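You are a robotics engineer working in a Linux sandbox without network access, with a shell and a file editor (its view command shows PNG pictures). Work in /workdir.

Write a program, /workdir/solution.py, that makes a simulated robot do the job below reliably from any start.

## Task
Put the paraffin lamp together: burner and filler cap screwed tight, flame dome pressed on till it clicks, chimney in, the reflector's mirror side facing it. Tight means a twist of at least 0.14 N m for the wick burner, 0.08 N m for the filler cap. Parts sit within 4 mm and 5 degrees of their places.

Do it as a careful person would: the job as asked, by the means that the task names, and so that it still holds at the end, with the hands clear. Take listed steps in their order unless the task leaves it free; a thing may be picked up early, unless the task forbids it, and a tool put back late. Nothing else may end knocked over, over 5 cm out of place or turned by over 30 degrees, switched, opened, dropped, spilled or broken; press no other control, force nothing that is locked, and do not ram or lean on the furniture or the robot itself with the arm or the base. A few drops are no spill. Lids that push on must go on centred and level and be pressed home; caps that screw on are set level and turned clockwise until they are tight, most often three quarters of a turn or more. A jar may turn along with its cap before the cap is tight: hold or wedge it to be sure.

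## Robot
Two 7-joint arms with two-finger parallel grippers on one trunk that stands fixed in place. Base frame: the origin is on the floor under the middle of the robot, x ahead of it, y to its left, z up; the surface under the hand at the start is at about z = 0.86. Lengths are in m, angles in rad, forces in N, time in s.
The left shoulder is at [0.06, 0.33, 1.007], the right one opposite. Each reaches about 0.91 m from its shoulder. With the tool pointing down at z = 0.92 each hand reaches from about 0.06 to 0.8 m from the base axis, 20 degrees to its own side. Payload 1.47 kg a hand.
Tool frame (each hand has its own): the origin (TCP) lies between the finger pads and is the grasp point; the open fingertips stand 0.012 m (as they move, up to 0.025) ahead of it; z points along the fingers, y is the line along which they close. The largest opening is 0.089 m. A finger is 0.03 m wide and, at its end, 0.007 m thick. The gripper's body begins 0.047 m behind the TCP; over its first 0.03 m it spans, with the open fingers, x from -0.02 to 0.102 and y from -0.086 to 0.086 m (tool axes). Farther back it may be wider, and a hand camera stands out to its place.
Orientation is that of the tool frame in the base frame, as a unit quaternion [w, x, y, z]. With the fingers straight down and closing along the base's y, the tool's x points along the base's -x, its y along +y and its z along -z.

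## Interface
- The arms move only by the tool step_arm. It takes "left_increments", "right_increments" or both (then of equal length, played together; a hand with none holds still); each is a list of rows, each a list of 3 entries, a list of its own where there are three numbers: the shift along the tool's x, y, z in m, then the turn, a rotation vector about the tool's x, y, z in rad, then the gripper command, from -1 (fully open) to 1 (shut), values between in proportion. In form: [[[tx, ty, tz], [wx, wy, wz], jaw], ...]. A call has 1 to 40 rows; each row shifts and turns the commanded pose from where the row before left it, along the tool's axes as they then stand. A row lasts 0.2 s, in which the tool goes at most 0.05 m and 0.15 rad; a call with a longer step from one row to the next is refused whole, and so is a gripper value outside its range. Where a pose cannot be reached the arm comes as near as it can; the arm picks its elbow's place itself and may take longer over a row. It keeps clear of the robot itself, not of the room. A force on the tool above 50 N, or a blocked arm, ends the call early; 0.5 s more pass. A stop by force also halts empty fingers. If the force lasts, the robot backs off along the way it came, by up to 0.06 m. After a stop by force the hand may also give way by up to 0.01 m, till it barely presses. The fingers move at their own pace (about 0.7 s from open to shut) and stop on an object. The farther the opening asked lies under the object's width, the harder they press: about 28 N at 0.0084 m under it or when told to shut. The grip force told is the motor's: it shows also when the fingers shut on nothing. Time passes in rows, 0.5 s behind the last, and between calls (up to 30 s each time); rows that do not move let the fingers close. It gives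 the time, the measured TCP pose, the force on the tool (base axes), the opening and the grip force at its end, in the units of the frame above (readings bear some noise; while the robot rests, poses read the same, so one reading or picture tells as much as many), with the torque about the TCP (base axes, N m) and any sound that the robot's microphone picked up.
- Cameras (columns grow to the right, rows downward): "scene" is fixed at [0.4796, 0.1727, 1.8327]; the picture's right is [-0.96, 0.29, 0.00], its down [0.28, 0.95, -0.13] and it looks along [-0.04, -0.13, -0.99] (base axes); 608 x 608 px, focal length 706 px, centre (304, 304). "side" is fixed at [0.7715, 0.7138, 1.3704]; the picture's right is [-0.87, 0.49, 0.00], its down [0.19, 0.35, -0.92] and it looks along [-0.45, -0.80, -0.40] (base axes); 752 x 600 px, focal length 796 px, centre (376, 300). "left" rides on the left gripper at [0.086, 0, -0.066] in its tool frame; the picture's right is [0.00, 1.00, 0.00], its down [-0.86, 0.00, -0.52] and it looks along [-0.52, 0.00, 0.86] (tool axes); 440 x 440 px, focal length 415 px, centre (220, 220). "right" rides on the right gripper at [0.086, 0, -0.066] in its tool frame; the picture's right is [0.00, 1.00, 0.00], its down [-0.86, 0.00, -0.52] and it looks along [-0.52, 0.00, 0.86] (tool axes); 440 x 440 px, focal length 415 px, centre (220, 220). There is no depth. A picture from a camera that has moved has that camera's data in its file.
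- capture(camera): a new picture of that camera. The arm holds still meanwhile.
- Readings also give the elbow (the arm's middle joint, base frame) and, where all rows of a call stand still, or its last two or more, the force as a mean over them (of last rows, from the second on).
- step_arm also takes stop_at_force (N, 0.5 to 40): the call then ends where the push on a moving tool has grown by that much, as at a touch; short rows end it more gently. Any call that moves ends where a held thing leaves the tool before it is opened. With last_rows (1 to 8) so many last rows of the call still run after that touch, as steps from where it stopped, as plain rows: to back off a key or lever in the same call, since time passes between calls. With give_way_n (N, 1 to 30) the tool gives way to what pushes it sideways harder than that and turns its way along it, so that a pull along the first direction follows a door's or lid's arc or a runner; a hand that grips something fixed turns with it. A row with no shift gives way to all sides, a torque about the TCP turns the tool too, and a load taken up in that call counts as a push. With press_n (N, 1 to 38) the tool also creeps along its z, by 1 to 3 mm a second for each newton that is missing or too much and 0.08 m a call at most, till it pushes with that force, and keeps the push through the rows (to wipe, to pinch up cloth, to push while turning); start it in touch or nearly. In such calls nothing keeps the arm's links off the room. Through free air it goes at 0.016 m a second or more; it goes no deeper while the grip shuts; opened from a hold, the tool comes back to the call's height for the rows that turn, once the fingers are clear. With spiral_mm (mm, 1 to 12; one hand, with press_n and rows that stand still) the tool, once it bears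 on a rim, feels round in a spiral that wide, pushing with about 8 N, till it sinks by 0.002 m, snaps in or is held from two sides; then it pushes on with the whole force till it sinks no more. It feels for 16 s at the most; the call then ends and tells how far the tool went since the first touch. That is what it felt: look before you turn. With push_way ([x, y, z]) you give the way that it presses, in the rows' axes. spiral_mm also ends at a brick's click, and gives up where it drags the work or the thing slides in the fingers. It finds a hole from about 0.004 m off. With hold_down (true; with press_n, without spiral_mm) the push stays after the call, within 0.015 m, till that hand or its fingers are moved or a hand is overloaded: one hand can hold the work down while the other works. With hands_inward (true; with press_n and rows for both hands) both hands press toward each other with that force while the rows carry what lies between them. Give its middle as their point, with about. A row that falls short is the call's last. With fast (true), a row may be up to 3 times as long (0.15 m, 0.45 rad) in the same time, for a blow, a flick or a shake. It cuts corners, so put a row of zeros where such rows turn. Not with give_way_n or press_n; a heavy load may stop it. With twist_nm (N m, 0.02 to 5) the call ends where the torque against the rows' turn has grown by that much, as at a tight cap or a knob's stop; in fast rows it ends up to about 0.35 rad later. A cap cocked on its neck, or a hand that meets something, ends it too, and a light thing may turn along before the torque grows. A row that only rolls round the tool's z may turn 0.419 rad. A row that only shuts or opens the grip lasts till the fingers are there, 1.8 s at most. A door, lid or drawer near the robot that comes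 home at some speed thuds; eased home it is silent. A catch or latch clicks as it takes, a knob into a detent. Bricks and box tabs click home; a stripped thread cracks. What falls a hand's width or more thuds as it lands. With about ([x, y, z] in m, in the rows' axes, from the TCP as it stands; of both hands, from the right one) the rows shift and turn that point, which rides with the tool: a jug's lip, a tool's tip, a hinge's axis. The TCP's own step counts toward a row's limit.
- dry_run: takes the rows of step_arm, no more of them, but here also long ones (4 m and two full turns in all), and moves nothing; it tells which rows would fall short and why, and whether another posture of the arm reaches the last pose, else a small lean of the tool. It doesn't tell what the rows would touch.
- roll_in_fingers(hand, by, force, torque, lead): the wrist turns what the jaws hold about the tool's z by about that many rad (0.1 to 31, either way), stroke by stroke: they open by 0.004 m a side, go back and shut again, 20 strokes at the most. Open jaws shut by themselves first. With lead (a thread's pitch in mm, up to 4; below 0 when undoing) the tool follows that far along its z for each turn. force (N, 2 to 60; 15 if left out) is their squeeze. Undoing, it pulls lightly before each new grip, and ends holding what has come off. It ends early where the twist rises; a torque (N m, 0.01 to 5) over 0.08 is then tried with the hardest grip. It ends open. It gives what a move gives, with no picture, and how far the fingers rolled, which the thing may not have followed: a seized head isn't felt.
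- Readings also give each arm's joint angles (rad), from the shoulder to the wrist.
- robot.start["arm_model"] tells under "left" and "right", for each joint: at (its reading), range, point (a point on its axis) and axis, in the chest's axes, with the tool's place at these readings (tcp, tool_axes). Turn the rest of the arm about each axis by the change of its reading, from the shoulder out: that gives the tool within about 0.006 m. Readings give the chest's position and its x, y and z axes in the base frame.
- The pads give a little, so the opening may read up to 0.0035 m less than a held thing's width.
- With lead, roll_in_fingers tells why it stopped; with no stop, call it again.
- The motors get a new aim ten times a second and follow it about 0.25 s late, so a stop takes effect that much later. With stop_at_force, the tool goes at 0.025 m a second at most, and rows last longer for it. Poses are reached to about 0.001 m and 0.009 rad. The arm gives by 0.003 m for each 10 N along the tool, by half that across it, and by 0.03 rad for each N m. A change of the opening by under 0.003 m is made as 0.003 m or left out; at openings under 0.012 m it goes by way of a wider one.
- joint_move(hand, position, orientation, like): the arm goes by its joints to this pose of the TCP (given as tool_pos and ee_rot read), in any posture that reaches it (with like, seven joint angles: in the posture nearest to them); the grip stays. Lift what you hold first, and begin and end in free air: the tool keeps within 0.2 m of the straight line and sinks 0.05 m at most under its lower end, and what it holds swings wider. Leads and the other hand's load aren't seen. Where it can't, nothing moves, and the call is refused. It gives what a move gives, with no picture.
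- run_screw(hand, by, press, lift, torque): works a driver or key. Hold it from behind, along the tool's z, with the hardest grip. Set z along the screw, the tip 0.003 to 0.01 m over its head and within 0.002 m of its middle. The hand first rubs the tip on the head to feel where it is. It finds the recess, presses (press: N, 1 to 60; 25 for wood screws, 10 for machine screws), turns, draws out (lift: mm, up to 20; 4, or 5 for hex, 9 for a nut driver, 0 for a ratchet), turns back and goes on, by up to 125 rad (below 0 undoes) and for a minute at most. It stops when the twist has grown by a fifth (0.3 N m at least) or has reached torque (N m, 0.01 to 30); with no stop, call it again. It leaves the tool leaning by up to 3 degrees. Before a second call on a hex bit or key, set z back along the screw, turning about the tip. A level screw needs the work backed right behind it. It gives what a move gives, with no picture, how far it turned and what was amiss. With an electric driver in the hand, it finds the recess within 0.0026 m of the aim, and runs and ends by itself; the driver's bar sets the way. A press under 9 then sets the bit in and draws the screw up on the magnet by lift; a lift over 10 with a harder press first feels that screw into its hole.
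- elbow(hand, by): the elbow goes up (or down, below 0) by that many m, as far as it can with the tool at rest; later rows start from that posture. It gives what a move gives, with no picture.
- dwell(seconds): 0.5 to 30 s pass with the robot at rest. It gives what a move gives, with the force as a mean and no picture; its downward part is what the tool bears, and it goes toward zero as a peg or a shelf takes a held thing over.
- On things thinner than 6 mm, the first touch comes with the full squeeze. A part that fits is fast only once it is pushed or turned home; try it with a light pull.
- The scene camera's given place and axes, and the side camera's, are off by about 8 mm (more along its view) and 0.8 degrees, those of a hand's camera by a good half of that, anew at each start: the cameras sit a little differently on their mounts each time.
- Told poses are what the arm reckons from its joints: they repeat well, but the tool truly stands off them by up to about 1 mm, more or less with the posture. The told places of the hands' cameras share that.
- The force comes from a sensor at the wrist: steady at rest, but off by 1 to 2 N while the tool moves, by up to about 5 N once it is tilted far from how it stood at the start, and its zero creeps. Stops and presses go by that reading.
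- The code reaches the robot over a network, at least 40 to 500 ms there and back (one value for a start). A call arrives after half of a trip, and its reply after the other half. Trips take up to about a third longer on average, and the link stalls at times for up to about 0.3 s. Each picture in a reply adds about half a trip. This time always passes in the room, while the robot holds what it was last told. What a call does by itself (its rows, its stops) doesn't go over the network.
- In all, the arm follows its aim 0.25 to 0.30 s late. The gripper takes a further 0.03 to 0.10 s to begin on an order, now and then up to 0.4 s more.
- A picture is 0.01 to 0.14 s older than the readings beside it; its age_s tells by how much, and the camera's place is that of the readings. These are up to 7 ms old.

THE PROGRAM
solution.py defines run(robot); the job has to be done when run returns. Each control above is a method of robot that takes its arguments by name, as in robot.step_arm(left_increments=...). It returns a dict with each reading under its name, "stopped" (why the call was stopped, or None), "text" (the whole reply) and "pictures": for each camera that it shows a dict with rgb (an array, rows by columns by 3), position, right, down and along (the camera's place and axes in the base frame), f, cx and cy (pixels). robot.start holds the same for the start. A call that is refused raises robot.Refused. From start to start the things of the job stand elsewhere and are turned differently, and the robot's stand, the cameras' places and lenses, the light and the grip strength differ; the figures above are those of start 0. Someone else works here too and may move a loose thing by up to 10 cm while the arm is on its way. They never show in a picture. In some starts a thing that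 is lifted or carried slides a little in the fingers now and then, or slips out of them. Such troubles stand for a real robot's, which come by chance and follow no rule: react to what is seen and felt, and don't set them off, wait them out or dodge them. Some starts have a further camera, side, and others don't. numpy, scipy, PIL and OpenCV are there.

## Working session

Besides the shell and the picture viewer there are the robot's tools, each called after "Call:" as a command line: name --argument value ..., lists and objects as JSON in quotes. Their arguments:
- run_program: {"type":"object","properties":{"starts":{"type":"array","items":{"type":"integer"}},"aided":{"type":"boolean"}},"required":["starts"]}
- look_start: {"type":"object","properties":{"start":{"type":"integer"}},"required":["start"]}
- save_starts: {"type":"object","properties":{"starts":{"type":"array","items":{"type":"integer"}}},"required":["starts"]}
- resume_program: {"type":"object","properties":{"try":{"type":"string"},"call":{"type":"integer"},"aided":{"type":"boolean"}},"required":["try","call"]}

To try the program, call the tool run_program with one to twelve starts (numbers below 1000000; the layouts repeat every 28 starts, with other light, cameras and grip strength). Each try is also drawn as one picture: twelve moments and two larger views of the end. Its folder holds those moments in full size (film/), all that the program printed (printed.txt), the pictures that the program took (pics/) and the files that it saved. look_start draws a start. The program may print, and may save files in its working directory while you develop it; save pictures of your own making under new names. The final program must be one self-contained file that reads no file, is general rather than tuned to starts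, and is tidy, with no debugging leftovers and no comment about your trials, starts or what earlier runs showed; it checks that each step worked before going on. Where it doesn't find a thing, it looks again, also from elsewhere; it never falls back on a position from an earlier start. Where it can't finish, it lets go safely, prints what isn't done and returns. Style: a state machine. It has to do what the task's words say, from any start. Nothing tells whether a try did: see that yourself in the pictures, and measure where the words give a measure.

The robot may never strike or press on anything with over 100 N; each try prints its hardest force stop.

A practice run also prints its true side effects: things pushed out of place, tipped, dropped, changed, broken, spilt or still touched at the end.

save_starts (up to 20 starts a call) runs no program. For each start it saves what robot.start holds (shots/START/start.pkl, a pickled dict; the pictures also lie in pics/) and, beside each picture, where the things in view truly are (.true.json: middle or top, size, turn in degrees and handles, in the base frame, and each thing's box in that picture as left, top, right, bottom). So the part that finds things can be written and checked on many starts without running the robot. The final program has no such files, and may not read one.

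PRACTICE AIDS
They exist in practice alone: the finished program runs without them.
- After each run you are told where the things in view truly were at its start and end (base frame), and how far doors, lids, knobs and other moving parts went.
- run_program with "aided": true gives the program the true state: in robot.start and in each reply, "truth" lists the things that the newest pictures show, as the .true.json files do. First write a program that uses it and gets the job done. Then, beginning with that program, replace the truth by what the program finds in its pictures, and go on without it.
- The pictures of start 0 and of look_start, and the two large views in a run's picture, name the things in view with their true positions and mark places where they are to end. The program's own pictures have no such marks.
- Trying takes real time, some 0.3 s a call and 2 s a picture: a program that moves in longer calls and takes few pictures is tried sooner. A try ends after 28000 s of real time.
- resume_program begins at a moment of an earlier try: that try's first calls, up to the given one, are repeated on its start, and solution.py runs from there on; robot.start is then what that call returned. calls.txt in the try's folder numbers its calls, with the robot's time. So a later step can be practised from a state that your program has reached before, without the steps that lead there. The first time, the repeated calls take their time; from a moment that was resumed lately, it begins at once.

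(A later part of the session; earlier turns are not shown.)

```bash
cd /workdir && cat src/15_gripper.py src/20_shapes.py src/30_bench.py
```

```text
# --------------------------------------------------------------------------
# The robot's build
# --------------------------------------------------------------------------

OPENING = 0.0888


def fingertip(width):
    """How far the fingertips stand ahead of the TCP at this opening."""
    return np.sqrt(0.055 ** 2 - (width / 2 - 0.0089) ** 2) - 0.030


class Gripper(Thing):
    """The hand at one opening, in the tool frame; pads is the extra room that each point needs."""
    made = {}

    def __init__(self, width):
        fingers, links = [], []
        for side in (np.eye(4), yaw(np.pi)):
            tip = side @ shift(0, width / 2, fingertip(width))
            fingers += [Block((-15.5, 15.5), (0, 7), (-40, 0), tip), Block((-11, 11), (6, 12), (-46, -9), tip)]
            links += [Block((-8, 8), (-7, 7), (-52, 0), tip @ shift(0, 0.008, -0.040) @ turn(0.85, 0, 0))]
        palm = [Block((-24, 24), (-48, 48), (-90, -47)), Block((-33, 33), (-42, 42), (-155, -90)),
                Block((-56, -30), (-16, 16), (-120, -80)), Block((76, 112), (-14, 14), (-99, -64)),
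                Block((0, 64), (-6, 6), (-6, 6), shift(0.035, 0, -0.127) @ pitch(-0.61))]
        super().__init__("gripper", fingers + links + palm)
        groups = [(fingers, 0.012, 0.0), (links, 0.018, 0.003), (palm, 0.028, 0.005)]
        clouds = [(body.surface(spacing), pad) for bodies, spacing, pad in groups for body in bodies]
        self.points = np.vstack([points for points, _ in clouds])
        self.pads = np.concatenate([np.full(len(points), pad) for points, pad in clouds])

    @classmethod
    def at(cls, width):
        key = round(np.clip(width, 0, OPENING) / MM)
        if key not in cls.made:
            cls.made[key] = cls(key * MM)
        return cls.made[key]


class Arm:
    """The kinematics of one arm, for many postures at once; signs undo the mirroring of the left arm."""
    LOW = np.array([-2.8, -1.3, -2.8, 0.45, -2.8, -1.3, -2.75])
    HIGH = np.array([2.8, 1.8, 2.8, 2.5, 2.8, 2.35, 2.75])
    LEVERS = np.array([0.6, 0.6, 0.4, 0.5, 0.3, 0.3, 0.12])
    SEEDS = np.array([[0, 0.3, 0, 1.5, 0, 1.2, 0], [0.7, 0.5, -0.9, 1.5, 1.2, 1.0, 0],
                      [-0.7, 0.5, 0.9, 1.5, -1.2, 1.0, 0], [0, 0.2, 0, 1.0, 0, -0.7, 0]])
    RADII = np.array([0.075, 0.075, 0.085, 0.09, 0.07, 0.06, 0.055, 0.055, 0.07, 0.055, 0.046, 0.044, 0.044])

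    def __init__(self, model, chest):
        self.signs = np.where(np.arange(7) % 2, 1, np.sign(model["axis"][0][2]))
        self.zero = self.signs * model["at"]
        self.points, self.axes = np.array(model["point"]) + chest, unit(self.signs[:, None] * model["axis"])
        self.tool = shift(np.array(model["tcp"]) + chest)
        self.tool[:3, :3] = Rotation.from_matrix(np.transpose(model["tool_axes"])).as_matrix()
        self.shoulder = self.points[0]
        self.cross = np.array([[[0, -z, y], [z, 0, -x], [-y, x, 0]] for x, y, z in self.axes])

    def forward(self, joints):
        """Tool poses, and the points and axes of the joints."""
        angles = (np.atleast_2d(joints) - self.zero)[..., None, None]
        turns = np.eye(3) + np.sin(angles) * self.cross + (1 - np.cos(angles)) * (self.cross @ self.cross)
        pose = np.tile(np.eye(4), (len(angles), 1, 1))
        points, axes = np.empty((2, len(angles), 7, 3))
        for i in range(7):
            points[:, i] = pose[:, :3, :3] @ self.points[i] + pose[:, :3, 3]
            axes[:, i] = pose[:, :3, :3] @ self.axes[i]
            pose[:, :3, :3] = pose[:, :3, :3] @ turns[:, i]
            pose[:, :3, 3] = points[:, i] - pose[:, :3, :3] @ self.points[i]
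        return pose @ self.tool, points, axes

    def jacobian(self, joints):
        tools, points, axes = self.forward(joints)
        return tools, np.concatenate([np.cross(axes, tools[:, None, :3, 3] - points), 0.3 * axes], 2).swapaxes(1, 2)

    def seeds(self, goals):
        wrists = goals[:, :3, 3] - 0.2 * goals[:, :3, 2] - self.shoulder
        seeds = np.tile(self.SEEDS, (len(goals), 1, 1))
        seeds[..., 0] += np.arctan2(wrists[:, 1:2], wrists[:, :1])
        return seeds

    def solve(self, goals, seeds, steps=24):
        """Postures near the seeds that put the tool at the goals, and which of them do."""
        joints = np.array(seeds, float)
        for _ in range(steps):
            tools, jacobian = self.jacobian(joints)
            dots = tools[:, :3, :2].swapaxes(1, 2) @ goals[:, :3, :2]
            roll = np.arctan2(dots[:, 1, 0] - dots[:, 0, 1], dots[:, 0, 0] + dots[:, 1, 1])
            twist = np.cross(tools[:, :3, 2], goals[:, :3, 2]) + roll[:, None] * tools[:, :3, 2]
            error = np.c_[goals[:, :3, 3] - tools[:, :3, 3], 0.3 * twist]
            damped = jacobian @ jacobian.swapaxes(1, 2) + 1e-4 * np.eye(6)
            joints[:, 6] += roll
            error[:, 3:] -= 0.3 * roll[:, None] * tools[:, :3, 2]
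            step = (jacobian.swapaxes(1, 2) @ np.linalg.solve(damped, error[..., None]))[..., 0]
            joints += step / np.maximum(1, np.abs(step).max(1, keepdims=True) / 0.4)
            joints[:, :6] = np.clip(joints[:, :6], self.LOW[:6], self.HIGH[:6])
        joints[:, 6] = (joints[:, 6] + np.pi) % (2 * np.pi) - np.pi
        reached = np.abs(self.forward(joints)[0] - goals).max((1, 2)) < 1e-3
        return joints, reached & (np.abs(joints[:, 6]) < self.HIGH[6])

    def strain(self, joints):
        """How awkward postures are: near a joint's stop, twisted, or close to losing a direction."""
        near_stops = np.exp((self.LOW - joints) / 0.25) + np.exp((joints - self.HIGH) / 0.25)
        agility = np.linalg.svd(self.jacobian(joints)[1], compute_uv=False)[:, -1]
        return 0.6 * near_stops.sum(1) + 0.06 * (joints[:, [2, 4]] ** 2).sum(1) + (0.03 / agility) ** 2

    def balls(self, joints):
        """Centres of the balls that cover the arm from its shoulder to the gripper."""
        tools, points, axes = self.forward(joints)
        shoulder, upper, elbow, wrist, flange = (points[:, i] for i in (1, 2, 3, 4, 6))
        forearm = [wrist - along * axes[:, 4] for along in (0.27, 0.2, 0.135, 0.07, 0.0)]
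        hand = [tools[:, :3, 3] - back * tools[:, :3, 2] for back in (0.255, 0.215, 0.175)]
        bend = (wrist + hand[0]) / 2
        return np.stack([(2 * shoulder + upper) / 3, (shoulder + 2 * upper) / 3, upper, elbow, *forearm, bend, *hand], 1)

    def length(self, change):
        """About how far a change of the joints sweeps the hand."""
        return norm(change * self.LEVERS, axis=-1)
# --------------------------------------------------------------------------
# The lamp: shapes in mm, each part's frame at its foot with z up its axis
# --------------------------------------------------------------------------

BOARD_TOP = TABLE + 12 * MM
TANK_TOP = 54.7 * MM
STAND = shift(0.081, 0.155, 0)
FILLER = shift(0, -0.058, 0)
SOCKET = shift(0.062, 0, 0)
PITCH = 2 * MM
PICK_GAP, DROP_GAP = 14 * MM, 7 * MM

Grasp = namedtuple("Grasp", "pose width cost")
Thread = namedtuple("Thread", "tip needed aim")


class Part(Thing):
    """A loose part of the lamp.

    size: its width as a patch of colour; tilts: the ways it can rest, as (degrees, directions to try);
    steady: the tilts in which it may be set down; seat: its final pose on its host;
    travel: how much higher it stands until it is fastened.
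    """

    def __init__(self, name, bodies, *, colour, size, tilts, steady, grasps, host, seat, travel=0.0, thread=None,
                 clicks=False, spins=circle(24), **more):
        super().__init__(name, bodies, **more)
        self.colour, self.size, self.host, self.seat, self.travel = colour, size, host, seat, travel
        self.thread, self.clicks, self.spins, self.is_round = thread, clicks, spins, len(spins) > 1
        self.grasps = [grasp for grasp in grasps if self.admits(grasp)]
        self.rests = [self.resting(yaw(way) @ pitch(np.radians(tilt))) for tilt, ways in tilts for way in circle(ways)]
        self.steady = [self.resting(yaw(way) @ pitch(np.radians(tilt))) for tilt in steady for way in circle(8 if tilt else 1)]
        self.mounted = self.fastened = self.done = False

    def place(self):
        """Where it belongs as the lamp stands now."""
        return shift(0, 0, 0 if self.fastened else self.travel) @ self.host.pose @ self.seat

    def resting(self, attitude):
        """The pose in this attitude with the middle over the origin and the lowest point level with it."""
        lowest = min(carry(attitude, body.surface(4 * MM))[:, 2].min() for body in self.bodies)
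        return shift(*-self.centre(attitude)[:2], -lowest) @ attitude

    def admits(self, grasp):
        """Whether the hand can come to this grasp without brushing the part."""
        stages = [(grasp.width, 0.0, -1 * MM)] + [(grasp.width + DROP_GAP, back, 1 * MM) for back in (0, 0.02, 0.04)]
        for width, back, margin in stages:
            gripper = Gripper.at(width)
            points = carry(grasp.pose @ shift(0, 0, -back), gripper.points)
            if (self.distance(points, np.eye(4), guards=False) - gripper.pads).min() < margin:
                return False
        return True

    def respun(self, pose):
        """The same pose of a round part, spun about its axis so that its y is level."""
        if not self.is_round or abs(pose[2, 2]) > 0.998:
            return pose
        return pose @ yaw(np.arctan2(pose[2, 1], pose[2, 0]))

    def misfit(self, pose, goal):
        """How far a pose is from a goal: sideways, in height, and in angle."""
        offset = pose[:3, 3] - goal[:3, 3]
        angle = angle_between(pose[:3, 2], goal[:3, 2]) if self.is_round else norm(rotation_vector(inv(goal) @ pose))
        return norm(offset[:2]), offset[2], angle


def band_grasps(low, high, radius, floor, top, belly, cost=0.0):
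    """Grasps across a round band (all in mm), with the tool leaning any way against the axis.

    The fingertips stay above floor, or, coming from the foot, below top; in some of the grasps
    they also stay short of belly, where the table is when the part lies on its side.
    """
    line = np.outer(np.linspace(low, high, 9), UP) * MM
    tips = grid(0.035, MM, np.eye(3)[::2]) + line[4]
    grasps = {}
    for lean in np.radians(np.arange(-150, 151, 15)):
        axes = pitch(np.pi - lean)
        across, _, along = np.moveaxis((line - tips[:, None]) @ axes[:3, :3], -1, 0)
        inset = np.minimum(0.015 - np.abs(across), np.minimum(-along, 0.036 + along))
        hold = np.clip(inset / 0.008, 0, 1).mean(1) - 3 * np.hypot(across[:, 4], along[:, 4] + 0.012)
        corners = (tips[:, None] + np.outer([-0.0155, 0.0155], axes[:3, 0])) / MM
        for spare, reach in itertools.product((0, 4), (np.inf, belly - 2.5)):
            if abs(lean) < 1.6:
                allowed = corners[..., 2].min(1) >= floor + spare
            else:
                allowed = corners[..., 2].max(1) <= top - 2.5 - spare
            allowed &= (np.sign(lean) * corners[..., 0]).max(1) <= reach
            best = np.where(allowed, hold, -1).argmax()
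            if allowed[best] and inset[best].max() > 3 * MM:
                pose = shift(tips[best]) @ axes @ shift(0, 0, -fingertip(2 * radius * MM))
                grasps[lean, best] = Grasp(pose, 2 * radius * MM, cost + 1.5 * (1 - hold[best]))
    return list(grasps.values())


def disc_grasps(centre, thickness, depth, skews, cost):
    """Grasps on the faces of an upright disc, from its top and its sides, with the tips this far from its centre."""
    grasps = []
    for place, skew, flip in itertools.product(np.radians(np.arange(-90, 91, 15)), skews, (0, np.pi)):
        pinch = centre @ turn(place, 0, 0) @ shift(0, 0, depth + 0.008)
        tool = pinch @ turn(np.pi + skew, 0, 0) @ yaw(np.pi / 2 + flip) @ shift(0, 0, 0.008 - fingertip(thickness))
        grasps.append(Grasp(tool, thickness, cost + 0.2 * abs(place) + 0.3 * abs(skew)))
    return grasps


def make_board():
    plate = Block((-120, 120), (-220, 220), (-12, 0), lines=lambda a, b: min(a[2], b[2]) > -1)
    return Thing("board", [plate, Block((-14.3, 14.3), (-22.4, 22.4), (0, 28), STAND)])


def make_tank():
    return Thing("tank", [
        Lathe([(0, 0), (79.7, 0), (79.7, 46.3), (71.6, 54.7), (0, 54.7)], (1, 2, 3), (1,)),
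        Lathe([(0, 54), (16.5, 54), (16.5, 66.7), (14.4, 68.5), (0, 68.5)], (3,), (1,)),
        Lathe([(0, 54), (9.3, 54), (9.3, 66.7), (6.9, 68.5), (0, 68.5)], (3,), (1,), FILLER),
        Block((-5.3, 5.3), (-13.3, 13.3), (54.7, 80.7), SOCKET)])


def make_parts(tank):
    """The parts in the order in which they go on."""
    on_tank, on_burner = shift(0, 0, TANK_TOP), shift(0, 0, 31 * MM)
    burner = Part(
        "wick burner",
        [Lathe([(0, 14), (18.4, 14), (18.4, 0), (21.1, 0), (21.1, 21), (28.8, 27.3), (28.8, 43), (26.5, 43),
                (26.5, 31), (13.5, 31), (13.5, 38), (5.9, 38), (5.9, 49), (3.8, 49), (3.8, 53), (0, 53)],
               (2, 3, 5, 6, 7, 9, 10, 14), (3, 4, 5, 11))],
        guards=[Lathe([(20, 9), (34.5, 9), (34.5, 23.3), (20, 23.3)])], colour="brass", size=0.05,
        tilts=[(0, 1), (22, 8), (75, 16), (158, 8)], steady=[0], grasps=band_grasps(27.3, 43, 28.8, 25.5, 50, 28.8),
        host=tank, seat=on_tank, travel=6.7 * MM, thread=Thread(30 * MM, 0.14, 0.28))
    cap = Part(
        "filler cap", [Lathe([(0, 14), (10.8, 14), (10.8, 0), (13.3, 0), (13.3, 17.7), (0, 18)], (2, 3, 4), (3,))],
        colour="brass", size=0.025, tilts=[(0, 1), (31, 8), (90, 12), (149, 8), (180, 1)], steady=[0, 90],
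        grasps=band_grasps(0, 18, 13.3, 2.5, 18, 13.3),
        host=tank, seat=FILLER @ on_tank, travel=5.6 * MM, thread=Thread(7 * MM, 0.08, 0.16))
    dome = Part(
        "flame dome",
        [Lathe([(14.8, 0), (16.5, 0), (16.5, 21), (14.4, 26.8), (7, 30), (7, 28), (13, 25), (14.8, 20)],
               (0, 1, 3, 4), (1, 2))],
        colour="pale", size=0.03, tilts=[(0, 1), (26, 8), (90, 16), (154, 8), (180, 1)], steady=[0, 90],
        grasps=band_grasps(0, 20, 16.5, 12, 30, 16.5) + band_grasps(0, 20, 16.5, 2.5, 30, 16.5),
        host=burner, seat=on_burner, travel=2 * MM, clicks=True)
    chimney = Part(
        "chimney",
        [Lathe([(22, 0), (24.9, 0), (24.9, 18.5), (29.2, 40), (29.5, 55), (18.9, 100.5), (18.4, 165),
                (15.4, 165), (15.9, 100), (26.5, 55), (26.2, 40), (22, 18.5)], (1, 6, 7), (1, 2, 3, 4, 5))],
        glass=True, colour="pale", size=0.05, tilts=[(0, 1), (96, 36)], steady=[0, 96],
        grasps=(band_grasps(104, 132, 18.8, 101, 175, 21) + band_grasps(132, 162, 18.5, 101, 175, 18.5, 0.3)
                + band_grasps(40, 56, 29.4, 22, 175, 29.4, 0.2)),
        host=burner, seat=on_burner)
    reflector = Part(
        "reflector",
        [Block((-2, 2), (-9.8, 9.8), (0, 122)),
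         Lathe([(0, 2), (18, 3), (36, 6), (51.8, 11), (49.1, 11.7), (0, 11.7)], (3, 4), (1, 2),
               shift(0, 0, 0.105) @ pitch(-np.pi / 2), weight=0.3)],
        colour="red", size=0.09, tilts=[(90, 24), (-90, 24)], steady=[], spins=[0.0],
        grasps=(disc_grasps(shift(-4.8 * MM, 0, 0.105), 13.7 * MM, -6 * MM, [0], 0.0)
                + disc_grasps(shift(-8.2 * MM, 0, 0.105), 7 * MM, 24 * MM, [-0.5, 0, 0.5], 2.0)),
        host=tank, seat=SOCKET @ on_tank)
    return [burner, cap, dome, chimney, reflector]
# --------------------------------------------------------------------------
# What stands on the table
# --------------------------------------------------------------------------

class Clutter:
    """Things that are not the lamp's: columns on the table, which pictures of bare ground carve down."""
    CELL = 0.01
    CORNER = np.array([0.15, -0.8, TABLE + 0.005])

    def __init__(self):
        self.cells = self.CORNER + self.CELL * np.moveaxis(np.mgrid[:100, :160, :25], 0, -1)
        self.empty = np.zeros(self.cells.shape[:3], bool)
        self.edge = self.field = None

    def carve(self, view, bare):
        pixels = view.project(self.cells.reshape(len(self.cells), -1, 3))
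        self.empty |= (view.shows(pixels) & (sample(bare.astype(np.float32), pixels) > 0.9)).reshape(self.empty.shape)

    def rebuild(self, known, trust=1.0):
        """Works out the distances anew; with less trust the columns count as lower."""
        ground = self.cells[:, :, 0]
        if self.edge is None:
            rows = self.empty[:, 55:105, 0]
            self.edge = self.CORNER[0] + self.CELL * np.median(rows.argmax(0))
        heights = np.cumprod(~self.empty, axis=2).sum(2) * (ground[..., 0] > self.edge + 0.02)
        for thing in known:
            heights[thing.distance(ground + 0.007 * UP) < 0.02] = 0
        heights = ndimage.grey_opening(heights, 2)
        solid = np.arange(45) < trust * heights[..., None]
        self.field = self.CELL * (ndimage.distance_transform_edt(~solid) - 1.2) - 0.01 * solid

    def distance(self, points):
        if self.field is None:
            return np.maximum(points[..., 2] - TABLE - 0.19, 0.3 - points[..., 0])
        exact = (points - self.CORNER) / self.CELL
        index = np.clip(exact + 0.5, 0, np.array(self.field.shape) - 1).astype(int)
        return self.field[index[..., 0], index[..., 1], index[..., 2]] + np.maximum(-exact[..., 0], 0) * self.CELL


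class Bench:
    def __init__(self):
        self.board, self.tank = make_board(), make_tank()
        self.parts, self.clutter = make_parts(self.tank), Clutter()

    def things(self, skip=()):
        """The things whose places are known."""
        return [t for t in (self.board, self.tank, *self.parts) if t.pose is not None and t not in skip]

    def move_tank(self, pose):
        self.tank.pose = pose
        for part in self.parts:
            if part.mounted:
                part.pose = part.place()

    def stands(self, part):
        """The pose of the reflector in its stand on the board; the other parts have none."""
        return [] if part.is_round else [self.board.pose @ STAND]

    def distance(self, points, skip=(), within=0.05):
        result = np.minimum(points[..., 2] - TABLE, self.clutter.distance(points))
        for thing in nearby([t for t in self.things(skip) if not t.held], points, within):
            result = np.minimum(result, thing.distance(points, within=within))
        return result

    def support(self, places, overhang=0.0):
        """The height of the top that carries something at these places."""
        flat = places * [1, 1, 0]
        on_board = self.board.distance(flat + (BOARD_TOP - 0.006) * UP) < overhang - 0.005
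        on_tank = norm((flat - self.tank.pose[:3, 3])[..., :2], axis=-1) < 0.075
        return np.where(on_tank, BOARD_TOP + TANK_TOP, np.where(on_board, BOARD_TOP, TABLE))

    def free_spots(self, part):
        """Level places with room for the part to be set down, the roomiest first and well apart."""
        places = grid(0.4, 0.02) + [0.42, 0, 0]
        places = places[(places[:, 0] > self.clutter.edge + 0.05 + part.radius) & (places[:, 0] < 0.62)]
        around = places[:, None] + grid(part.radius + 0.02, 0.01)
        heights = self.support(around, 0.005)
        places[:, 2] = heights[:, 0]
        places = places[(np.ptp(heights, axis=1) == 0) & (heights[:, 0] <= BOARD_TOP)]
        room = np.min([self.clutter.distance(places + 0.03 * UP)]
                      + [thing.distance(places + 0.03 * UP) for thing in self.things([part, self.board])], axis=0)
        merit = np.minimum(room, 0.13) - 0.1 * norm((places - self.tank.pose[:3, 3] + [0.1, 0, 0])[:, :2], axis=1)
        spots = []
        for i in np.argsort(-merit):
            if room[i] > part.radius + 0.02 and all(norm(places[i] - spot) > 0.11 for spot in spots):
                spots.append(places[i])
        return spots[:5]


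def nearby(things, points, within):
    """The things that may lie within a distance of any of the points."""
    flat = points.reshape(-1, 3)
    low, high = flat.min(0), flat.max(0)
    return [t for t in things if norm(t.centre() - np.clip(t.centre(), low, high)) < t.radius + within]
```

```bash
cd /workdir && cat src/40_vision.py src/42_colours.py; cat work/devwrap.py; cat build.py
```

```text
# --------------------------------------------------------------------------
# Vision: fitting the edges of known shapes to pictures
# --------------------------------------------------------------------------

class Estimate:
    """A pose that a fit may change: shifts and turns in the pivot's frame, each with its spread."""

    def __init__(self, sigma, base=np.eye(4), pivot=np.eye(4)):
        self.sigma, self.base, self.pivot = np.array(sigma, float), base, pivot
        self.change = np.zeros(6)

    @property
    def frame(self):
        return self.pivot @ shift(self.change[:3])

    @property
    def pose(self):
        return self.frame @ turn(self.change[3:]) @ inv(self.pivot) @ self.base


def sample(image, pixels):
    pixels = pixels.astype(np.float32)
    return cv2.remap(image, pixels[..., 0], pixels[..., 1], cv2.INTER_LINEAR, borderMode=cv2.BORDER_REPLICATE)


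class View:
    """A picture, its camera, and the robot's parts that stood in its way."""
    OPPONENT = np.array([[0.33, 0.8, 0.4], [0.33, -0.8, 0.4], [0.33, 0.0, -0.8]], np.float32)
    SLACK = np.array([0.8 * MM] * 3 + [0.002] * 3)

    def __init__(self, picture, mount, hands=(), balls=np.zeros((0, 4))):
        self.rgb, self.mount, self.hands, self.balls = picture["rgb"], mount, hands, balls
        left, _, right = np.linalg.svd(np.column_stack([picture[key] for key in ("right", "down", "along")]))
        self.told = shift(picture["position"])
        self.told[:3, :3] = left @ right
        self.slack = Estimate(self.SLACK, pivot=shift(picture["position"]))
        self.focal, self.middle = picture["f"], np.array([picture["cx"], picture["cy"]]) - 0.5
        self.tones = cv2.GaussianBlur(self.rgb.astype(np.float32) @ self.OPPONENT, (0, 0), 0.7)
        self.grains, self.masks = {}, None
        self.update()

    def update(self):
        self.pose = self.slack.pose @ self.told @ self.mount.pose
        self.eye = self.pose[:3, 3]

    def project(self, points):
        local = (points - self.eye) @ self.pose[:3, :3]
        return self.middle + self.focal * local[..., :2] / np.maximum(local[..., 2:], 1e-3)

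    def shows(self, pixels, border=3):
        return ((pixels > border) & (pixels < np.array(self.rgb.shape[1::-1]) - 1 - border)).all(-1)

    def pixel_size(self, point):
        return norm(point - self.eye) / self.focal

    def ground(self, pixels, height):
        """Where the pixels' rays meet a level plane."""
        pixels = np.atleast_2d(pixels)
        rays = np.c_[(pixels - self.middle) / self.focal, np.ones(len(pixels))] @ self.pose[:3, :3].T
        return self.eye + rays * (height - self.eye[2]) / rays[:, 2:]

    def hidden(self, points, others=()):
        return concealed(points, self.eye, self.hands, self.balls, [thing for thing in others if not thing.glass])

    def grain(self, blur):
        """At each pixel, how clear an edge is and which way it runs (as a doubled angle)."""
        if blur not in self.grains:
            tones = cv2.GaussianBlur(self.tones, (0, 0), blur / 3)
            dy, dx = np.gradient(tones * (1 + blur) ** 0.5, axis=(0, 1))
            tensor = np.dstack([(dx * dx - dy * dy).sum(2), 2 * (dx * dy).sum(2), (dx * dx + dy * dy).sum(2)])
            tensor = cv2.GaussianBlur(tensor, (0, 0), blur * 0.6)
            self.grains[blur] = np.pad(tensor[1:-1, 1:-1, :2] / (tensor[1:-1, 1:-1, 2:] + 60), ((1, 1), (1, 1), (0, 0)))
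        return self.grains[blur]

    def normals(self, points, tangents):
        along = unit(self.project(points + 1e-4 * tangents) - self.project(points))
        return along[:, ::-1] * [1, -1]

    def match(self, points, tangents, reach):
        """The picture's edge nearest to each model point: its pixel, normal and weight."""
        pixels, normals = self.project(points), self.normals(points, tangents)
        steps = np.arange(-reach - 1, reach + 1.01, 0.5)
        lines = pixels[:, None] + steps[:, None] * normals[:, None]
        tones = sum(sample(self.tones, lines + side * normals[:, None, ::-1] * [1, -1]) for side in (-1.2, 0, 1.2)) / 3
        slope, steps = norm(tones[:, 2:] - tones[:, :-2], axis=2), steps[2:-2]
        peaks = (slope[:, 1:-1] >= slope[:, 2:]) & (slope[:, 1:-1] > slope[:, :-2])
        merit = peaks * np.sqrt(slope[:, 1:-1]) * np.exp(-0.5 * (steps / (0.6 * reach)) ** 2)
        best = merit.argmax(1)
        before, peak, after = (slope[np.arange(len(best)), best + k] for k in range(3))
        offset = steps[best] + np.clip(0.25 * (before - after) / np.minimum(before - 2 * peak + after, -1e-6), -1, 1)
        weight = (merit.max(1) > 0) * peak ** 2 / (peak ** 2 + 25) * self.shows(pixels)
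        return pixels + offset[:, None] * normals, normals, weight


def concealed(points, eye, hands, balls, things):
    """Which of the points lie behind one of the hands, the arms' balls or the things."""
    ways, offsets = unit(eye - points), balls[:, :3] - points[:, None]
    along = np.clip((offsets * ways[:, None]).sum(2), 0, norm(eye - points, axis=1)[:, None])
    hidden = (norm(offsets - along[..., None] * ways[:, None], axis=2) < balls[:, 3]).any(1)
    for hand, pose in hands:
        hidden |= hand.hides(points, eye, pose, margin=1 * MM)
    for thing in things:
        hidden |= thing.hides(points, eye)
    return hidden


def visible_edges(thing, pose, view, others=()):
    """The thing's edges that this view shows, in the thing's own frame."""
    points, tangents = thing.edges(pose, view.eye, 3 * view.pixel_size(thing.centre(pose)))
    placed = carry(pose, points)
    seen = view.shows(view.project(placed))
    seen[seen] = ~view.hidden(placed[seen], [other for other in others if other is not thing])
    return points[seen], tangents[seen]


def leverage(frame, points, gradients):
    """How residuals with these gradients change when the points shift and turn in the frame."""
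    local = gradients @ frame[:3, :3]
    return np.c_[local, np.cross(carry(inv(frame), points), local)]


def insight(thing, pose, eye, hands, balls, others):
    """What a picture from this eye tells about the thing's pose, as an information matrix."""
    points, tangents = thing.edges(pose, eye, 4 * MM)
    points, tangents = carry(pose, points), tangents @ pose[:3, :3].T
    gradients = np.cross(tangents, unit(points - eye)) / (0.004 * norm(pose[:3, 3] - eye))
    rows = leverage(pose, points, gradients)[~concealed(points, eye, hands, balls, others)]
    return rows.T @ rows


def doubt(information):
    """How uncertain a thing's foot and the direction of its axis are with this information, as a length."""
    variances = np.diag(inv(information + np.diag(np.repeat([0.004, 0.1], 3) ** -2)))
    return np.sqrt(variances[:3].sum() + 0.05 ** 2 * variances[3:5].sum())


def fit(subjects, views, others=(), reaches=(6, 4, 3, 2), cameras=()):
    """Moves the estimates of {thing: Estimate} until the things' edges lie on the pictures' edges.

    Cameras names what else may move: the "slack" of each view, the "mount" of each camera.
    """
    unknowns = list(dict.fromkeys([*subjects.values(), *(getattr(v, c) for c in cameras for v in views)]))
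    columns = {unknown: slice(6 * i, 6 * i + 6) for i, unknown in enumerate(unknowns)}
    sigma = np.concatenate([unknown.sigma for unknown in unknowns])
    for reach in reaches:
        edges = {(thing, view): visible_edges(thing, estimate.pose, view, others)
                 for thing, estimate in subjects.items() for view in views}
        for _ in range(3):
            matrix = np.eye(len(sigma))
            vector = np.concatenate([unknown.change for unknown in unknowns]) / np.maximum(sigma, 1e-9)
            for (thing, view), (points, tangents) in edges.items():
                if len(points) < 3:
                    continue
                estimate = subjects[thing]
                pose = estimate.pose
                points, tangents = carry(pose, points), tangents @ pose[:3, :3].T
                targets, normals, weights = view.match(points, tangents, reach)
                pixels, depth = view.project(points), (points - view.eye) @ view.pose[:3, 2]
                residuals = ((pixels - targets) * normals).sum(1)
                gradients = np.c_[view.focal * normals, ((view.middle - pixels) * normals).sum(1)]
                gradients = gradients @ view.pose[:3, :3].T / depth[:, None]
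                jacobian = np.zeros((len(points), len(sigma)))
                jacobian[:, columns[estimate]] = leverage(estimate.frame, points, gradients)
                for unknown, frame in ((view.slack, view.slack.frame), (view.mount, view.pose)):
                    if unknown in columns:
                        jacobian[:, columns[unknown]] = -leverage(frame, points, gradients)
                jacobian *= sigma
                weighted = jacobian.T * weights / (1 + (3 * residuals / reach) ** 2)
                matrix += weighted @ jacobian
                vector += weighted @ residuals
            step = -sigma * np.linalg.solve(matrix, vector)
            for unknown in unknowns:
                unknown.change += step[columns[unknown]]
            for view in views:
                view.update()
def tints(view):
    """For each pixel: how warm, how green and how bright it is, as logarithms."""
    red, green, blue = np.moveaxis(cv2.GaussianBlur(view.rgb.astype(np.float32), (0, 0), 0.8) + 6, -1, 0)
    return np.dstack([np.log(red / blue), np.log(green / np.sqrt(red * blue)), np.log(green)])


def red_pixels(view):
    red, green, blue = np.moveaxis(view.rgb.astype(np.float32), -1, 0)
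    return (red - green > 0.2 * (red + green + blue)) & (green - blue < 0.25 * (red - green))


class Palette:
    """One camera's colours of the board and the table, by which its pixels are sorted."""

    def __init__(self, views, bench):
        places = grid(0.28, 0.01) + bench.board.pose[:3, 3]
        places[:, 2] = bench.support(places)
        seen = {TABLE: [], BOARD_TOP: []}
        for view in views:
            pixels = view.project(places)
            clear = view.shows(pixels) & ~view.hidden(places + 2 * MM * UP, [bench.tank])
            colours = sample(tints(view), pixels[None])[0]
            for height in seen:
                seen[height].append(colours[clear & (places[:, 2] == height)])
        self.board = np.median(np.vstack(seen[BOARD_TOP]), axis=0)
        self.table = np.median(np.vstack(seen[TABLE]), axis=0) - self.board

    def sort(self, view, board):
        """Masks of bare ground and of the parts' colours."""
        warm, green, bright = np.moveaxis(tints(view) - self.board.astype(np.float32), -1, 0)
        rough = np.hypot(*np.gradient(cv2.GaussianBlur(bright, (0, 0), 0.7)))
        pixels = np.indices(warm.shape)[::-1].reshape(2, -1).T
        on_board = (board.distance(view.ground(pixels, BOARD_TOP)) < 2 * MM).reshape(warm.shape)
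        table = ((np.abs(warm - self.table[0]) < 0.2) & (np.abs(green - self.table[1]) < 0.035)
                 & (bright > self.table[2] - 0.9) & (rough < 0.06))
        slab = on_board & (np.abs(warm) < 0.1) & (np.abs(green) < 0.025) & (rough < 0.035)
        bare = (table & ~on_board) | slab
        patches, _ = ndimage.label(ndimage.binary_opening(bare, iterations=2))
        wide = np.bincount(patches.ravel()) * view.pixel_size(board.pose[:3, 3]) ** 2 > 0.07 ** 2
        return {"bare": (patches > 0) & wide[patches], "red": red_pixels(view),
                "brass": ~bare & (green > 0.045) & (green < 0.25) & (warm > 0.55),
                "pale": ~bare & (np.abs(warm - 0.05) < 0.25) & (np.abs(green + 0.02) < 0.07)}


# ======================= development wrapper =======================
import pickle as _pk, time as _tm, traceback as _tb, os as _os
np.set_printoptions(precision=4, suppress=True, linewidth=200)
_D = dict(truth={}, n=0, job=None, log=[], t0=_tm.time())
_NAMES = {'chimney': 'lamp chimney', 'reflector': 'lamp reflector', 'tank': 'lamp tank', 'board': 'lamp board'}
def _say(*a): print('%6.1f' % _D['job'].rig.reading['time_s'], *a, flush=True)
def _err(thing, pose=None):
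    pose = thing.pose if pose is None else pose
    if pose is None: return 'none'
    t = _D['truth'].get(_NAMES.get(thing.name, thing.name)); c = thing.centre(pose)
    s = 'at %s tilt %.1f' % (c.round(4), np.degrees(np.arccos(np.clip(pose[2, 2], -1, 1))))
    return s + (' | err %s tt %s' % (((c - t['centre']) * 1000).round(1), t.get('tilt')) if t else '')
class _Robot:
    def __init__(s, r): s.r = r; s.start = r.start; s.Refused = r.Refused
    def __getattr__(s, k):
        f = getattr(s.r, k)
        def g(**a):
            try: o = f(**a)
            except s.r.Refused as e: _say('   REFUSED', k, str(e)[:200]); raise
            _D['n'] += 1
            if k == 'capture':
                for t in o.get('truth') or []: _D['truth'][t['name']] = t
            if o.get('stopped') or o.get('heard'): print('%6.1f' % o['time_s'], '   #%d' % _D['n'], k, 'stop:', ('TOUCH' if 'as was asked' in str(o.get('stopped')) else 'TWIST' if 'torque grew' in str(o.get('stopped')) else o.get('stopped')), 'heard:', o.get('heard'), flush=True)
            if k != 'capture': _D['log'].append((_D['n'], k, a, {x: y for x, y in o.items() if x not in ('pictures', 'truth', 'text')}))
            else: _D['pic'] = o
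            return o
        return g
def _wrap(cls, name, after):
    f = getattr(cls, name)
    def g(self, *a, **k):
        r = f(self, *a, **k)
        try: after(self, r, *a, **k)
        except Exception: _tb.print_exc()
        return r
    g.__name__ = name; setattr(cls, name, g)
def _world():
    j = _D['job']; b = j.bench
    return dict(things={t.name: dict(pose=t.pose, held=t.held, mounted=getattr(t, 'mounted', 0), fastened=getattr(t, 'fastened', 0), done=getattr(t, 'done', 0)) for t in (b.board, b.tank, *b.parts)},
                mounts={c: m.change.copy() for c, m in j.eyes.mounts.items()}, palettes={c: (p.board, p.table) for c, p in j.eyes.palettes.items()},
                reading={x: y for x, y in j.rig.reading.items() if x not in ('pictures', 'truth', 'text')}, truth=dict(_D['truth']),
                load={h: l and (l.part.name, tuple(l.grasp)) for h, l in j.rig.load.items()})
def _looked(self, view, camera):
    view.n = _D['n']; _os.makedirs('views', exist_ok=True)
    _pk.dump(dict(n=view.n, camera=camera, state=_D.get('state'), pic=_D['pic']['pictures'][camera], **_world()), open('views/%04d.pkl' % view.n, 'wb'))
_wrap(Eyes, 'look', _looked)
_wrap(Eyes, 'calibrate', lambda s, r: (_say('  tank', _err(s.bench.tank), 'yaw %.2f' % np.degrees(rotation_vector(s.bench.tank.pose)[2])), [_say('  mount', c, (m.change * 1000).round(1)) for c, m in s.mounts.items()]))
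_wrap(Eyes, 'shows', lambda s, r, p, pose, views: _say('  shows', p.name, r, [(v.n, round(float(sighting(p, pose, [v], s.bench.things([p])).agreement), 2)) for v in views], _err(p, pose)))
_wrap(Eyes, 'inspect', lambda s, r, p, pose: r or _say('  rejected', p.name, '#%d' % _D['n'], _err(p, pose)))
_wrap(Eyes, 'confirm', lambda s, r, p, h: _say('  confirm', '#%d' % _D['n'], None if r is None else (r * 1000).round(1), _err(p)))
_wrap(Eyes, 'measure', lambda s, r, p, g, views, host: _say('  measure', r, [(v.n, round(float(sighting(p, p.pose, [v], s.bench.things()).agreement), 2)) for v in views], 'misfit', (np.array(p.misfit(p.pose, host.pose @ (STAND if host is s.bench.board else p.seat))) * [1000, 1000, 57.3]).round(1), _err(p), '| tank', _err(s.bench.tank).split('|')[-1]))
_wrap(Eyes, 'is_still_there', lambda s, r, p, v: r or _say('  gone', p.name, v.n))
_wrap(Planner, 'plan', lambda s, r, p, *a, **k: _say('  plan', r and (r.hand, round(float(r.cost), 1), 'tool tilt %.0f' % np.degrees(np.arccos(-r.pick.path[2][2, 2])), 'lean %.0f' % np.degrees(np.arccos(-r.grasp.pose[2, 2])), round(r.grasp.width, 4), None if r.spot is None else r.spot[:3, 3].round(2))))
_wrap(Planner, 'stroke', lambda s, r, *a: _say('  stroke', r and (r.hand, round(float(r.span), 2))))
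_wrap(Rig, 'relax', lambda s, r, h, o: _D['state'] == 'screw' and _say('  twists', [x[3][h + '_wrist_torque'][2] for x in _D['log'][-16:]]))
_wrap(Rig, 'hold', lambda s, r, h, p, w: _say('  hold', h, s.width(h), 'part in tool', (inv(s.load[h].grasp.pose)[:3, 3] * 1000).round(1), inv(s.load[h].grasp.pose)[:3, 2].round(3)))
def _state(name):
    f = getattr(Job, name)
    def g(self):
        _D['state'] = name; _say(name.upper(), self.part and self.part.name, '#%d' % _D['n'], '(%.0f s real)' % (_tm.time() - _D['t0']))
        if name in ('choose', 'report'): _pk.dump(dict(empty=np.packbits(self.bench.clutter.empty), **_world()), open('state%04d.pkl' % _D['n'], 'wb'))
        if name == 'release': _say('  height %.1f' % (1000 * (self.part.pose[2, 3] - self.goal()[2, 3])), self.rig.force(self.hand))
        if name in _STOP and (_STOP[name] is None or self.part.name == _STOP[name]): return None
        return f(self)
    g.__name__ = name; setattr(Job, name, g)
for _n in _STATES: _state(_n)
def run(robot):
    _D['job'] = job = Job(_Robot(robot))
    try: job.run()
    except Exception: print(_tb.format_exc())
    _pk.dump(_D['log'], open('calls.pkl', 'wb'))
import sys,glob,re
parts=[open(f).read().strip('\n') for f in sorted(glob.glob('/workdir/src/*.py'))]
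code='\n\n\n'.join(parts)+'\n'
if len(sys.argv)>1:
    job=code[code.index('    # States'):]
    states=[n for n in re.findall(r'    def (\w+)\(self\):',job) if n not in('goal','is_tight_fit')]
    code+=f'\n_STOP = {sys.argv[1]}\n_STATES = {states}\n'+open('/workdir/work/devwrap.py').read()
open('/workdir/solution.py','w').write(code); compile(code,'s','exec'); print(code.count('\n'),'lines')
```

```bash
cd /workdir && cat src/10_geometry.py; cat work/q1.py; cat work/fake.py; cat work/rp.py
```

```text
"""Put the paraffin lamp together: burner, filler cap, flame dome, chimney, reflector.

The cameras are calibrated on the tank. Each part is found by its colour and its edges,
gripped so that it can reach its seat (by way of a spot on the table if it has to be turned
over), measured in the fingers, lowered by touch, fastened and checked. Job is the state machine.
"""
import contextlib
import itertools
from collections import Counter, namedtuple

import cv2
import numpy as np
from numpy.linalg import inv, norm
from scipy import ndimage
from scipy.sparse.csgraph import dijkstra
from scipy.spatial.transform import Rotation

MM = 0.001
TABLE = 0.86
UP, STILL = np.array([0.0, 0.0, 1.0]), np.zeros(3)
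HANDS = ("left", "right")
OTHER = {"left": "right", "right": "left"}


class Trouble(Exception):
    """A step did not work out."""


class Blocked(Trouble):
    """An arm cannot get to where it should go."""


# --------------------------------------------------------------------------
# Poses: 4 x 4 matrices, alone or stacked
# --------------------------------------------------------------------------

def shift(*offset):
    pose = np.eye(4)
    pose[:3, 3] = np.ravel(offset)
    return pose


def turn(*vector):
    pose = np.eye(4)
    pose[:3, :3] = Rotation.from_rotvec(np.ravel(vector)).as_matrix()
    return pose


def yaw(angle):
    return turn(0, 0, angle)


def pitch(angle):
    return turn(0, angle, 0)


def circle(count):
    return np.arange(count) * 2 * np.pi / count


def carry(pose, points):
    return points @ pose[..., :3, :3].swapaxes(-1, -2) + pose[..., None, :3, 3]


def rotation_vector(pose):
    return Rotation.from_matrix(pose[..., :3, :3]).as_rotvec()


def unit(vectors):
    return vectors / (norm(vectors, axis=-1, keepdims=True) + 1e-12)


def angle_between(a, b):
    return np.arccos(np.clip(unit(a) @ unit(b), -1, 1))


def swing(a, b):
    """The smallest turn that takes direction a to direction b."""
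    return turn(unit(np.cross(a, b) + [1e-9, 0, 0]) * angle_between(a, b))


def between(a, b, share):
    """The pose at this share of the straight way from a to b."""
    pose = a @ turn(share * rotation_vector(inv(a) @ b))
    pose[:3, 3] += share * (b[:3, 3] - a[:3, 3])
    return pose


def grid(radius, step, axes=np.eye(3)[:2]):
    """Offsets within a radius, in the plane of two axes."""
    line = np.arange(-(radius // step), radius // step + 1) * step
    plane = np.stack(np.meshgrid(line, line), -1).reshape(-1, 2)
    return plane[norm(plane, axis=1) <= radius + step / 2] @ axes


def layers(offsets, way, step):
    """The offsets, and the same again a step to either side."""
    return np.vstack([offsets + side * step * way for side in (0, -1, 1)])


def spread(a, b, spacing):
    """Evenly spaced points between two points."""
    count = max(1, round(norm(b - a) / spacing))
    return a + np.outer((np.arange(count) + 0.5) / count, b - a)


# --------------------------------------------------------------------------
# Bodies: they tell distances, surface points and the edges that a camera sees
# --------------------------------------------------------------------------

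class Lathe:
    """A turned body, given by its section as (radius, height) corners in mm.

    Rims and flanks number the corners and sides that show as edges; weight is how much these count.
    """
    CELL, BORDER = 0.25 * MM, 50 * MM

    def __init__(self, section, rims=(), flanks=(), at=np.eye(4), weight=1.0):
        self.section, self.weight = np.array(section) * MM, weight
        self.rims, self.flanks, self.at, self.back = rims, flanks, at, inv(at)
        self.corner = np.array([0, self.section[:, 1].min() - self.BORDER])
        width, height = ((self.section.max(0) + self.BORDER - self.corner) / self.CELL).astype(int)
        inside = np.zeros((height, width), np.uint8)
        cv2.fillPoly(inside, [np.round((self.section - self.corner) / self.CELL).astype(np.int32)], 1)
        self.field = self.CELL * (cv2.distanceTransform(1 - inside, cv2.DIST_L2, 0)
                                  - cv2.distanceTransform(inside, cv2.DIST_L2, 0) + inside)

    def distance(self, points):
        local = carry(self.back, points)
        column = np.hypot(local[..., 0], local[..., 1]) / self.CELL
        row = (local[..., 2] - self.corner[1]) / self.CELL
        i = np.clip(row + 0.5, 0, self.field.shape[0] - 1).astype(int)
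        j = np.minimum(column + 0.5, self.field.shape[1] - 1).astype(int)
        return self.field[i, j] + self.CELL * np.maximum(np.hypot(row - i, column - j) - 1, 0)

    def ring(self, radius, height, spacing):
        angles = circle(max(8, int(2 * np.pi * radius / spacing)))
        cos, sin = np.cos(angles), np.sin(angles)
        return np.c_[radius * cos, radius * sin, height + 0 * cos], np.c_[-sin, cos, 0 * cos]

    def surface(self, spacing):
        sides = zip(self.section, self.section[1:])
        corners = [self.section] + [spread(a, b, spacing) for a, b in sides if norm(b - a) > spacing]
        return carry(self.at, np.vstack([self.ring(*c, spacing)[0] for c in np.vstack(corners)]))

    def edges(self, eye, spacing):
        eye, spacing = carry(self.back, eye)[0], spacing / self.weight
        found = [self.ring(*self.section[i], spacing) for i in self.rims]
        for i in self.flanks:
            (r0, z0), (r1, z1) = self.section[i:i + 2]
            cosine = (r0 + (r1 - r0) * (eye[2] - z0) / (z1 - z0)) / (np.hypot(*eye[:2]) + 1e-9)
            for side in (-1, 1) if abs(cosine) < 1 else ():
                angle = np.arctan2(eye[1], eye[0]) + side * np.arccos(cosine)
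                way = np.array([np.cos(angle), np.sin(angle), 0])
                found.append(line_edge(r0 * way + z0 * UP, r1 * way + z1 * UP, spacing))
        return join_edges(found, self.at)


class Block:
    """A box, given by its ranges along x, y and z in mm."""

    def __init__(self, x, y, z, at=np.eye(4), lines=None):
        self.ranges = np.sort([x, y, z]) * MM
        self.middle, self.half = self.ranges.mean(1), np.ptp(self.ranges, axis=1) / 2
        self.at, self.back = at, inv(at)
        corners = np.array(list(itertools.product(*self.ranges)))
        self.lines = [(a, b) for a, b in itertools.combinations(corners, 2)
                      if (a != b).sum() == 1 and (lines is None or lines(a / MM, b / MM))]

    def distance(self, points):
        beyond = np.abs(carry(self.back, points) - self.middle) - self.half
        x, y, z = np.moveaxis(beyond, -1, 0)
        outside = np.sqrt(np.maximum(x, 0) ** 2 + np.maximum(y, 0) ** 2 + np.maximum(z, 0) ** 2)
        return outside + np.minimum(np.maximum(np.maximum(x, y), z), 0)

    def surface(self, spacing):
        axes = [np.linspace(low, high, int((high - low) / spacing) + 2) for low, high in self.ranges]
        points = np.array(list(itertools.product(*axes)))
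        return carry(self.at, points[(np.abs(points - self.middle) > self.half - 1e-9).any(1)])

    def edges(self, eye, spacing):
        return join_edges([line_edge(a, b, spacing) for a, b in self.lines], self.at)


def line_edge(a, b, spacing):
    points = spread(a, b, spacing)
    return points, np.tile(unit(b - a), (len(points), 1))


def join_edges(found, pose):
    points, tangents = (np.vstack([np.zeros((0, 3))] + [edge[i] for edge in found]) for i in (0, 1))
    return carry(pose, points), tangents @ pose[:3, :3].T


class Thing:
    """Bodies that move together. Its guards count for collisions but are not looked for."""

    def __init__(self, name, bodies, guards=(), glass=False, pose=None):
        self.name, self.bodies, self.guards, self.glass, self.pose = name, list(bodies), list(guards), glass, pose
        self.held = False
        self.points = np.vstack([body.surface(12 * MM) for body in self.bodies + self.guards])
        self.middle = (self.points.min(0) + self.points.max(0)) / 2
        self.radius = norm(self.points - self.middle, axis=1).max()

    def centre(self, pose=None):
        return carry(self.pose if pose is None else pose, self.middle)[..., 0, :]

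    def cloud(self, pose=None):
        return carry(self.pose if pose is None else pose, self.points)

    def distance(self, points, pose=None, within=0.12, guards=True):
        """Distances to the thing; far points get that to its bounding sphere."""
        local = carry(inv(self.pose if pose is None else pose), points)
        result = norm(local - self.middle, axis=-1) - self.radius
        near = result < within
        if near.any():
            result[near] = np.min([b.distance(local[near]) for b in self.bodies + self.guards * guards], axis=0)
        return result

    def hides(self, points, eye, pose=None, margin=-0.3 * MM):
        """Which of the points it hides from the eye."""
        if not len(points):
            return np.zeros(0, bool)
        ways, lengths = unit(eye - points), norm(eye - points, axis=1)
        along = ((self.centre(pose) - points) * ways).sum(1)
        miss = norm(points + along[:, None] * ways - self.centre(pose), axis=1)
        chord = np.sqrt(np.maximum(self.radius ** 2 - miss ** 2, 0))
        first, last = np.maximum(along - chord, 0.8 * MM), np.minimum(along + chord, lengths - 0.03)
        hidden = last > first
        steps = first[hidden, None] + (last - first)[hidden, None] * np.linspace(0, 1, 40) ** 2
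        rays = points[hidden, None] + steps[..., None] * ways[hidden, None]
        hidden[hidden] = (self.distance(rays, pose, guards=False) < margin).any(1)
        return hidden

    def edges(self, pose, eye, spacing):
        """Points and tangents of the edges that the eye sees, in the thing's own frame."""
        eye = carry(inv(pose), eye)[0]
        points, tangents = join_edges([body.edges(eye, spacing) for body in self.bodies], np.eye(4))
        if self.glass:
            return points, tangents
        seen = ~self.hides(points, eye, np.eye(4))
        return points[seen], tangents[seen]
from dev import *
exec(src('10','15','20','30','40','42','45','50','60'))
cal=pickle.load(open('scenecal.pkl','rb')); PO=pickle.load(open('poses.pkl','rb'))
class R: pass
def setup(s):
    r=R(); r.start=dict(load(s)); b=Bench(); rig=Rig(r,b)
    v=View(r.start['pictures']['scene'],Estimate([0]*6),[(Gripper.at(.088),rig.tool(h)) for h in HANDS],np.vstack([rig.balls(h) for h in HANDS])); v.told=cal[s]; v.update()
    for t in (b.board,b.tank,*b.parts): t.pose=PO[s][t.name]
    m=Palette([v],b).sort(v,b.board)
    pix=np.mgrid[:608:4,:608:4][::-1].reshape(2,-1).T; g=v.ground(pix,TABLE); v.balls=v.balls*[1,1,1,1.5]
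    hid=(v.hidden(g)&(g[:,0]>b.board.pose[0,3]-.3)).reshape(152,152); hid=cv2.dilate(cv2.resize(hid.astype(np.uint8),(608,608)),np.ones((15,15)))>0
    b.clutter.carve(v,m['bare']|hid); b.clutter.rebuild(b.things())
    return b,rig,v,m
if __name__=='__main__':
  for s in eval(sys.argv[1]):
    b,rig,v,m=setup(s); pl=Planner(rig,b); print(s,'edge',round(b.clutter.edge-b.board.pose[0,3],3))
    for p in b.parts:
        for k in range(3):
            t0=time.time()
            for trust in (1,.5,.25,.1):
                b.clutter.rebuild(b.things(),trust); P=pl.plan(p)
                if P: break
            if not P: print('   ',p.name,'NO PLAN',round(time.time()-t0,1)); break
            el=lambda T:round(np.degrees(np.arccos(-T[2,2])))
            print('   ',p.name,'trust',trust,P.hand,'cost %.1f (%.1f %.1f %.1f)'%(P.cost,P.pick.cost,P.put.cost,P.grasp.cost),'tilt',el(P.pick.path[2]),el(P.put.path[2]),'w',round(P.grasp.width,3),'' if P.spot is None else P.spot[:3,3].round(2),round(time.time()-t0,1),'s')
            if P.spot is None: break
            p.pose=P.spot
        p.mounted=True; b.move_tank(b.tank.pose)
from dev import *
exec(src())
np.set_printoptions(precision=3,suppress=True,linewidth=200)
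class Fake:
    class Refused(Exception): pass
    def __init__(s,st):
        s.start=load(st); s.r=dict(s.start); s.arms={h:Arm(s.start['arm_model'][h],np.array(s.start['chest position'])) for h in HANDS}; s.n=0
    def put(s,h,q):
        a=s.arms[h]; T=a.forward(q)[0][0]; s.r=dict(s.r); s.r[h+'_joint angles']=(q*a.signs).tolist(); s.r[h+'_tool_pos']=T[:3,3].tolist(); s.r[h+'_ee_rot']=np.roll(Rotation.from_matrix(T[:3,:3]).as_quat(),1).tolist(); return s.r
    def joint_move(s,hand,position,orientation,like):
        s.n+=1; return s.put(hand,s.arms[hand].signs*like)
    def dwell(s,seconds): return s.r
    def step_arm(s,**k):
        for h in HANDS:
            if h+'_increments' in k: s.r[h+'_gripper_width']=(1-k[h+'_increments'][-1][2])/2*OPENING
        return s.r
    def capture(s,camera):
        p=dict(s.start['pictures'][camera])
        if camera in HANDS:
            T=lambda r:shift(r[camera+'_tool_pos'])@turn(Rotation.from_quat(np.roll(r[camera+'_ee_rot'],-1)).as_rotvec())
            M=T(s.r)@inv(T(s.start)); p['position']=carry(M,np.array(p['position']))[0]
            for k in('right','down','along'): p[k]=M[:3,:3]@p[k]
        return dict(pictures={camera:p})
if __name__=='__main__':
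  for st in (6,):
    f=Fake(st); j=Job(f); t0=time.time(); j.park(); print('parked',f.n,time.time()-t0)
    j.eyes.find_tank(); b=j.bench; print(b.tank.pose[:3,3],b.board.pose[:3,3],time.time()-t0)
    for h in HANDS:
        V=[]
        for k in range(4):
            t0=time.time(); n=f.n; V.append(j.eyes.visit([b.tank.cloud()],.32,V,[h],(45,60,80),[b.tank])); v=V[-1]
            print(h,f.n-n,v.pose[:3,2],v.pose[:3,1],norm(v.eye-b.tank.centre()).round(2),j.rig.joints(h),round(time.time()-t0,1))
from dev import *
exec(src())
np.set_printoptions(precision=4,suppress=True,linewidth=200)
import glob
class R:
    class Refused(Exception): pass
def rundir(r): return sorted(glob.glob('/workdir/runs/%s'%(r.replace('_','_start') if '_' in r else r+'*')))[0]
def restore(j,d):
    b=j.bench; j.rig.reading=d['reading']
    for t in (b.board,b.tank,*b.parts):
        for k,x in d['things'][t.name].items(): setattr(t,k,x)
    for c,m in d['mounts'].items(): j.eyes.mounts[c].change=m.copy()
    for c,(bo,ta) in d['palettes'].items():
        p=Palette.__new__(Palette); p.board,p.table=bo,ta; j.eyes.palettes[c]=p
    for h,l in d['load'].items(): j.rig.load[h]=l and Load([p for p in b.parts if p.name==l[0]][0],Grasp(*l[1]))
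    for h in HANDS: j.rig.aim[h]=j.rig.tool(h)
    if 'empty' in d: b.clutter.empty=np.unpackbits(d['empty'])[:b.clutter.empty.size].reshape(b.clutter.empty.shape)>0; b.clutter.rebuild(b.things())
def job(r):
    rb=R(); s=int(rundir(r).split('start')[-1]); rb.start=load(s%28 if s%28!=3 else 31); return Job(rb)
def rec(r,n): return pickle.load(open(rundir(r)+'/views/%04d.pkl'%n,'rb'))
def view(j,r,n,sort=False):
    d=rec(r,n); restore(j,d); rig=j.rig
    v=View(d['pic'],j.eyes.mounts[d['camera']],[(Gripper.at(rig.width(h)),rig.tool(h)) for h in HANDS],np.vstack([rig.balls(h) for h in HANDS])); v.n=n; v.d=d; v.camera=d['camera']
    if sort: v.masks=j.eyes.palettes[d['camera']].sort(v,j.bench.board)
    return v
def calls(r): return pickle.load(open(rundir(r)+'/calls.pkl','rb'))
if __name__=='__main__':
    r=sys.argv[1]; j=job(r); ims=[]; N=eval(sys.argv[2])
    for n in N:
        v=view(j,r,n); T=j.bench.things()
        ims.append(overlay(v,[(t,t.pose) for t in T],np.array(v.rgb.shape[:2])/2,v.rgb.shape[0]/2,out=int(sys.argv[4]) if len(sys.argv)>4 else 600,others=T,raw=len(sys.argv)>5))
    mont(ims,int(sys.argv[3]) if len(sys.argv)>3 else 3,'m.png',N)
```

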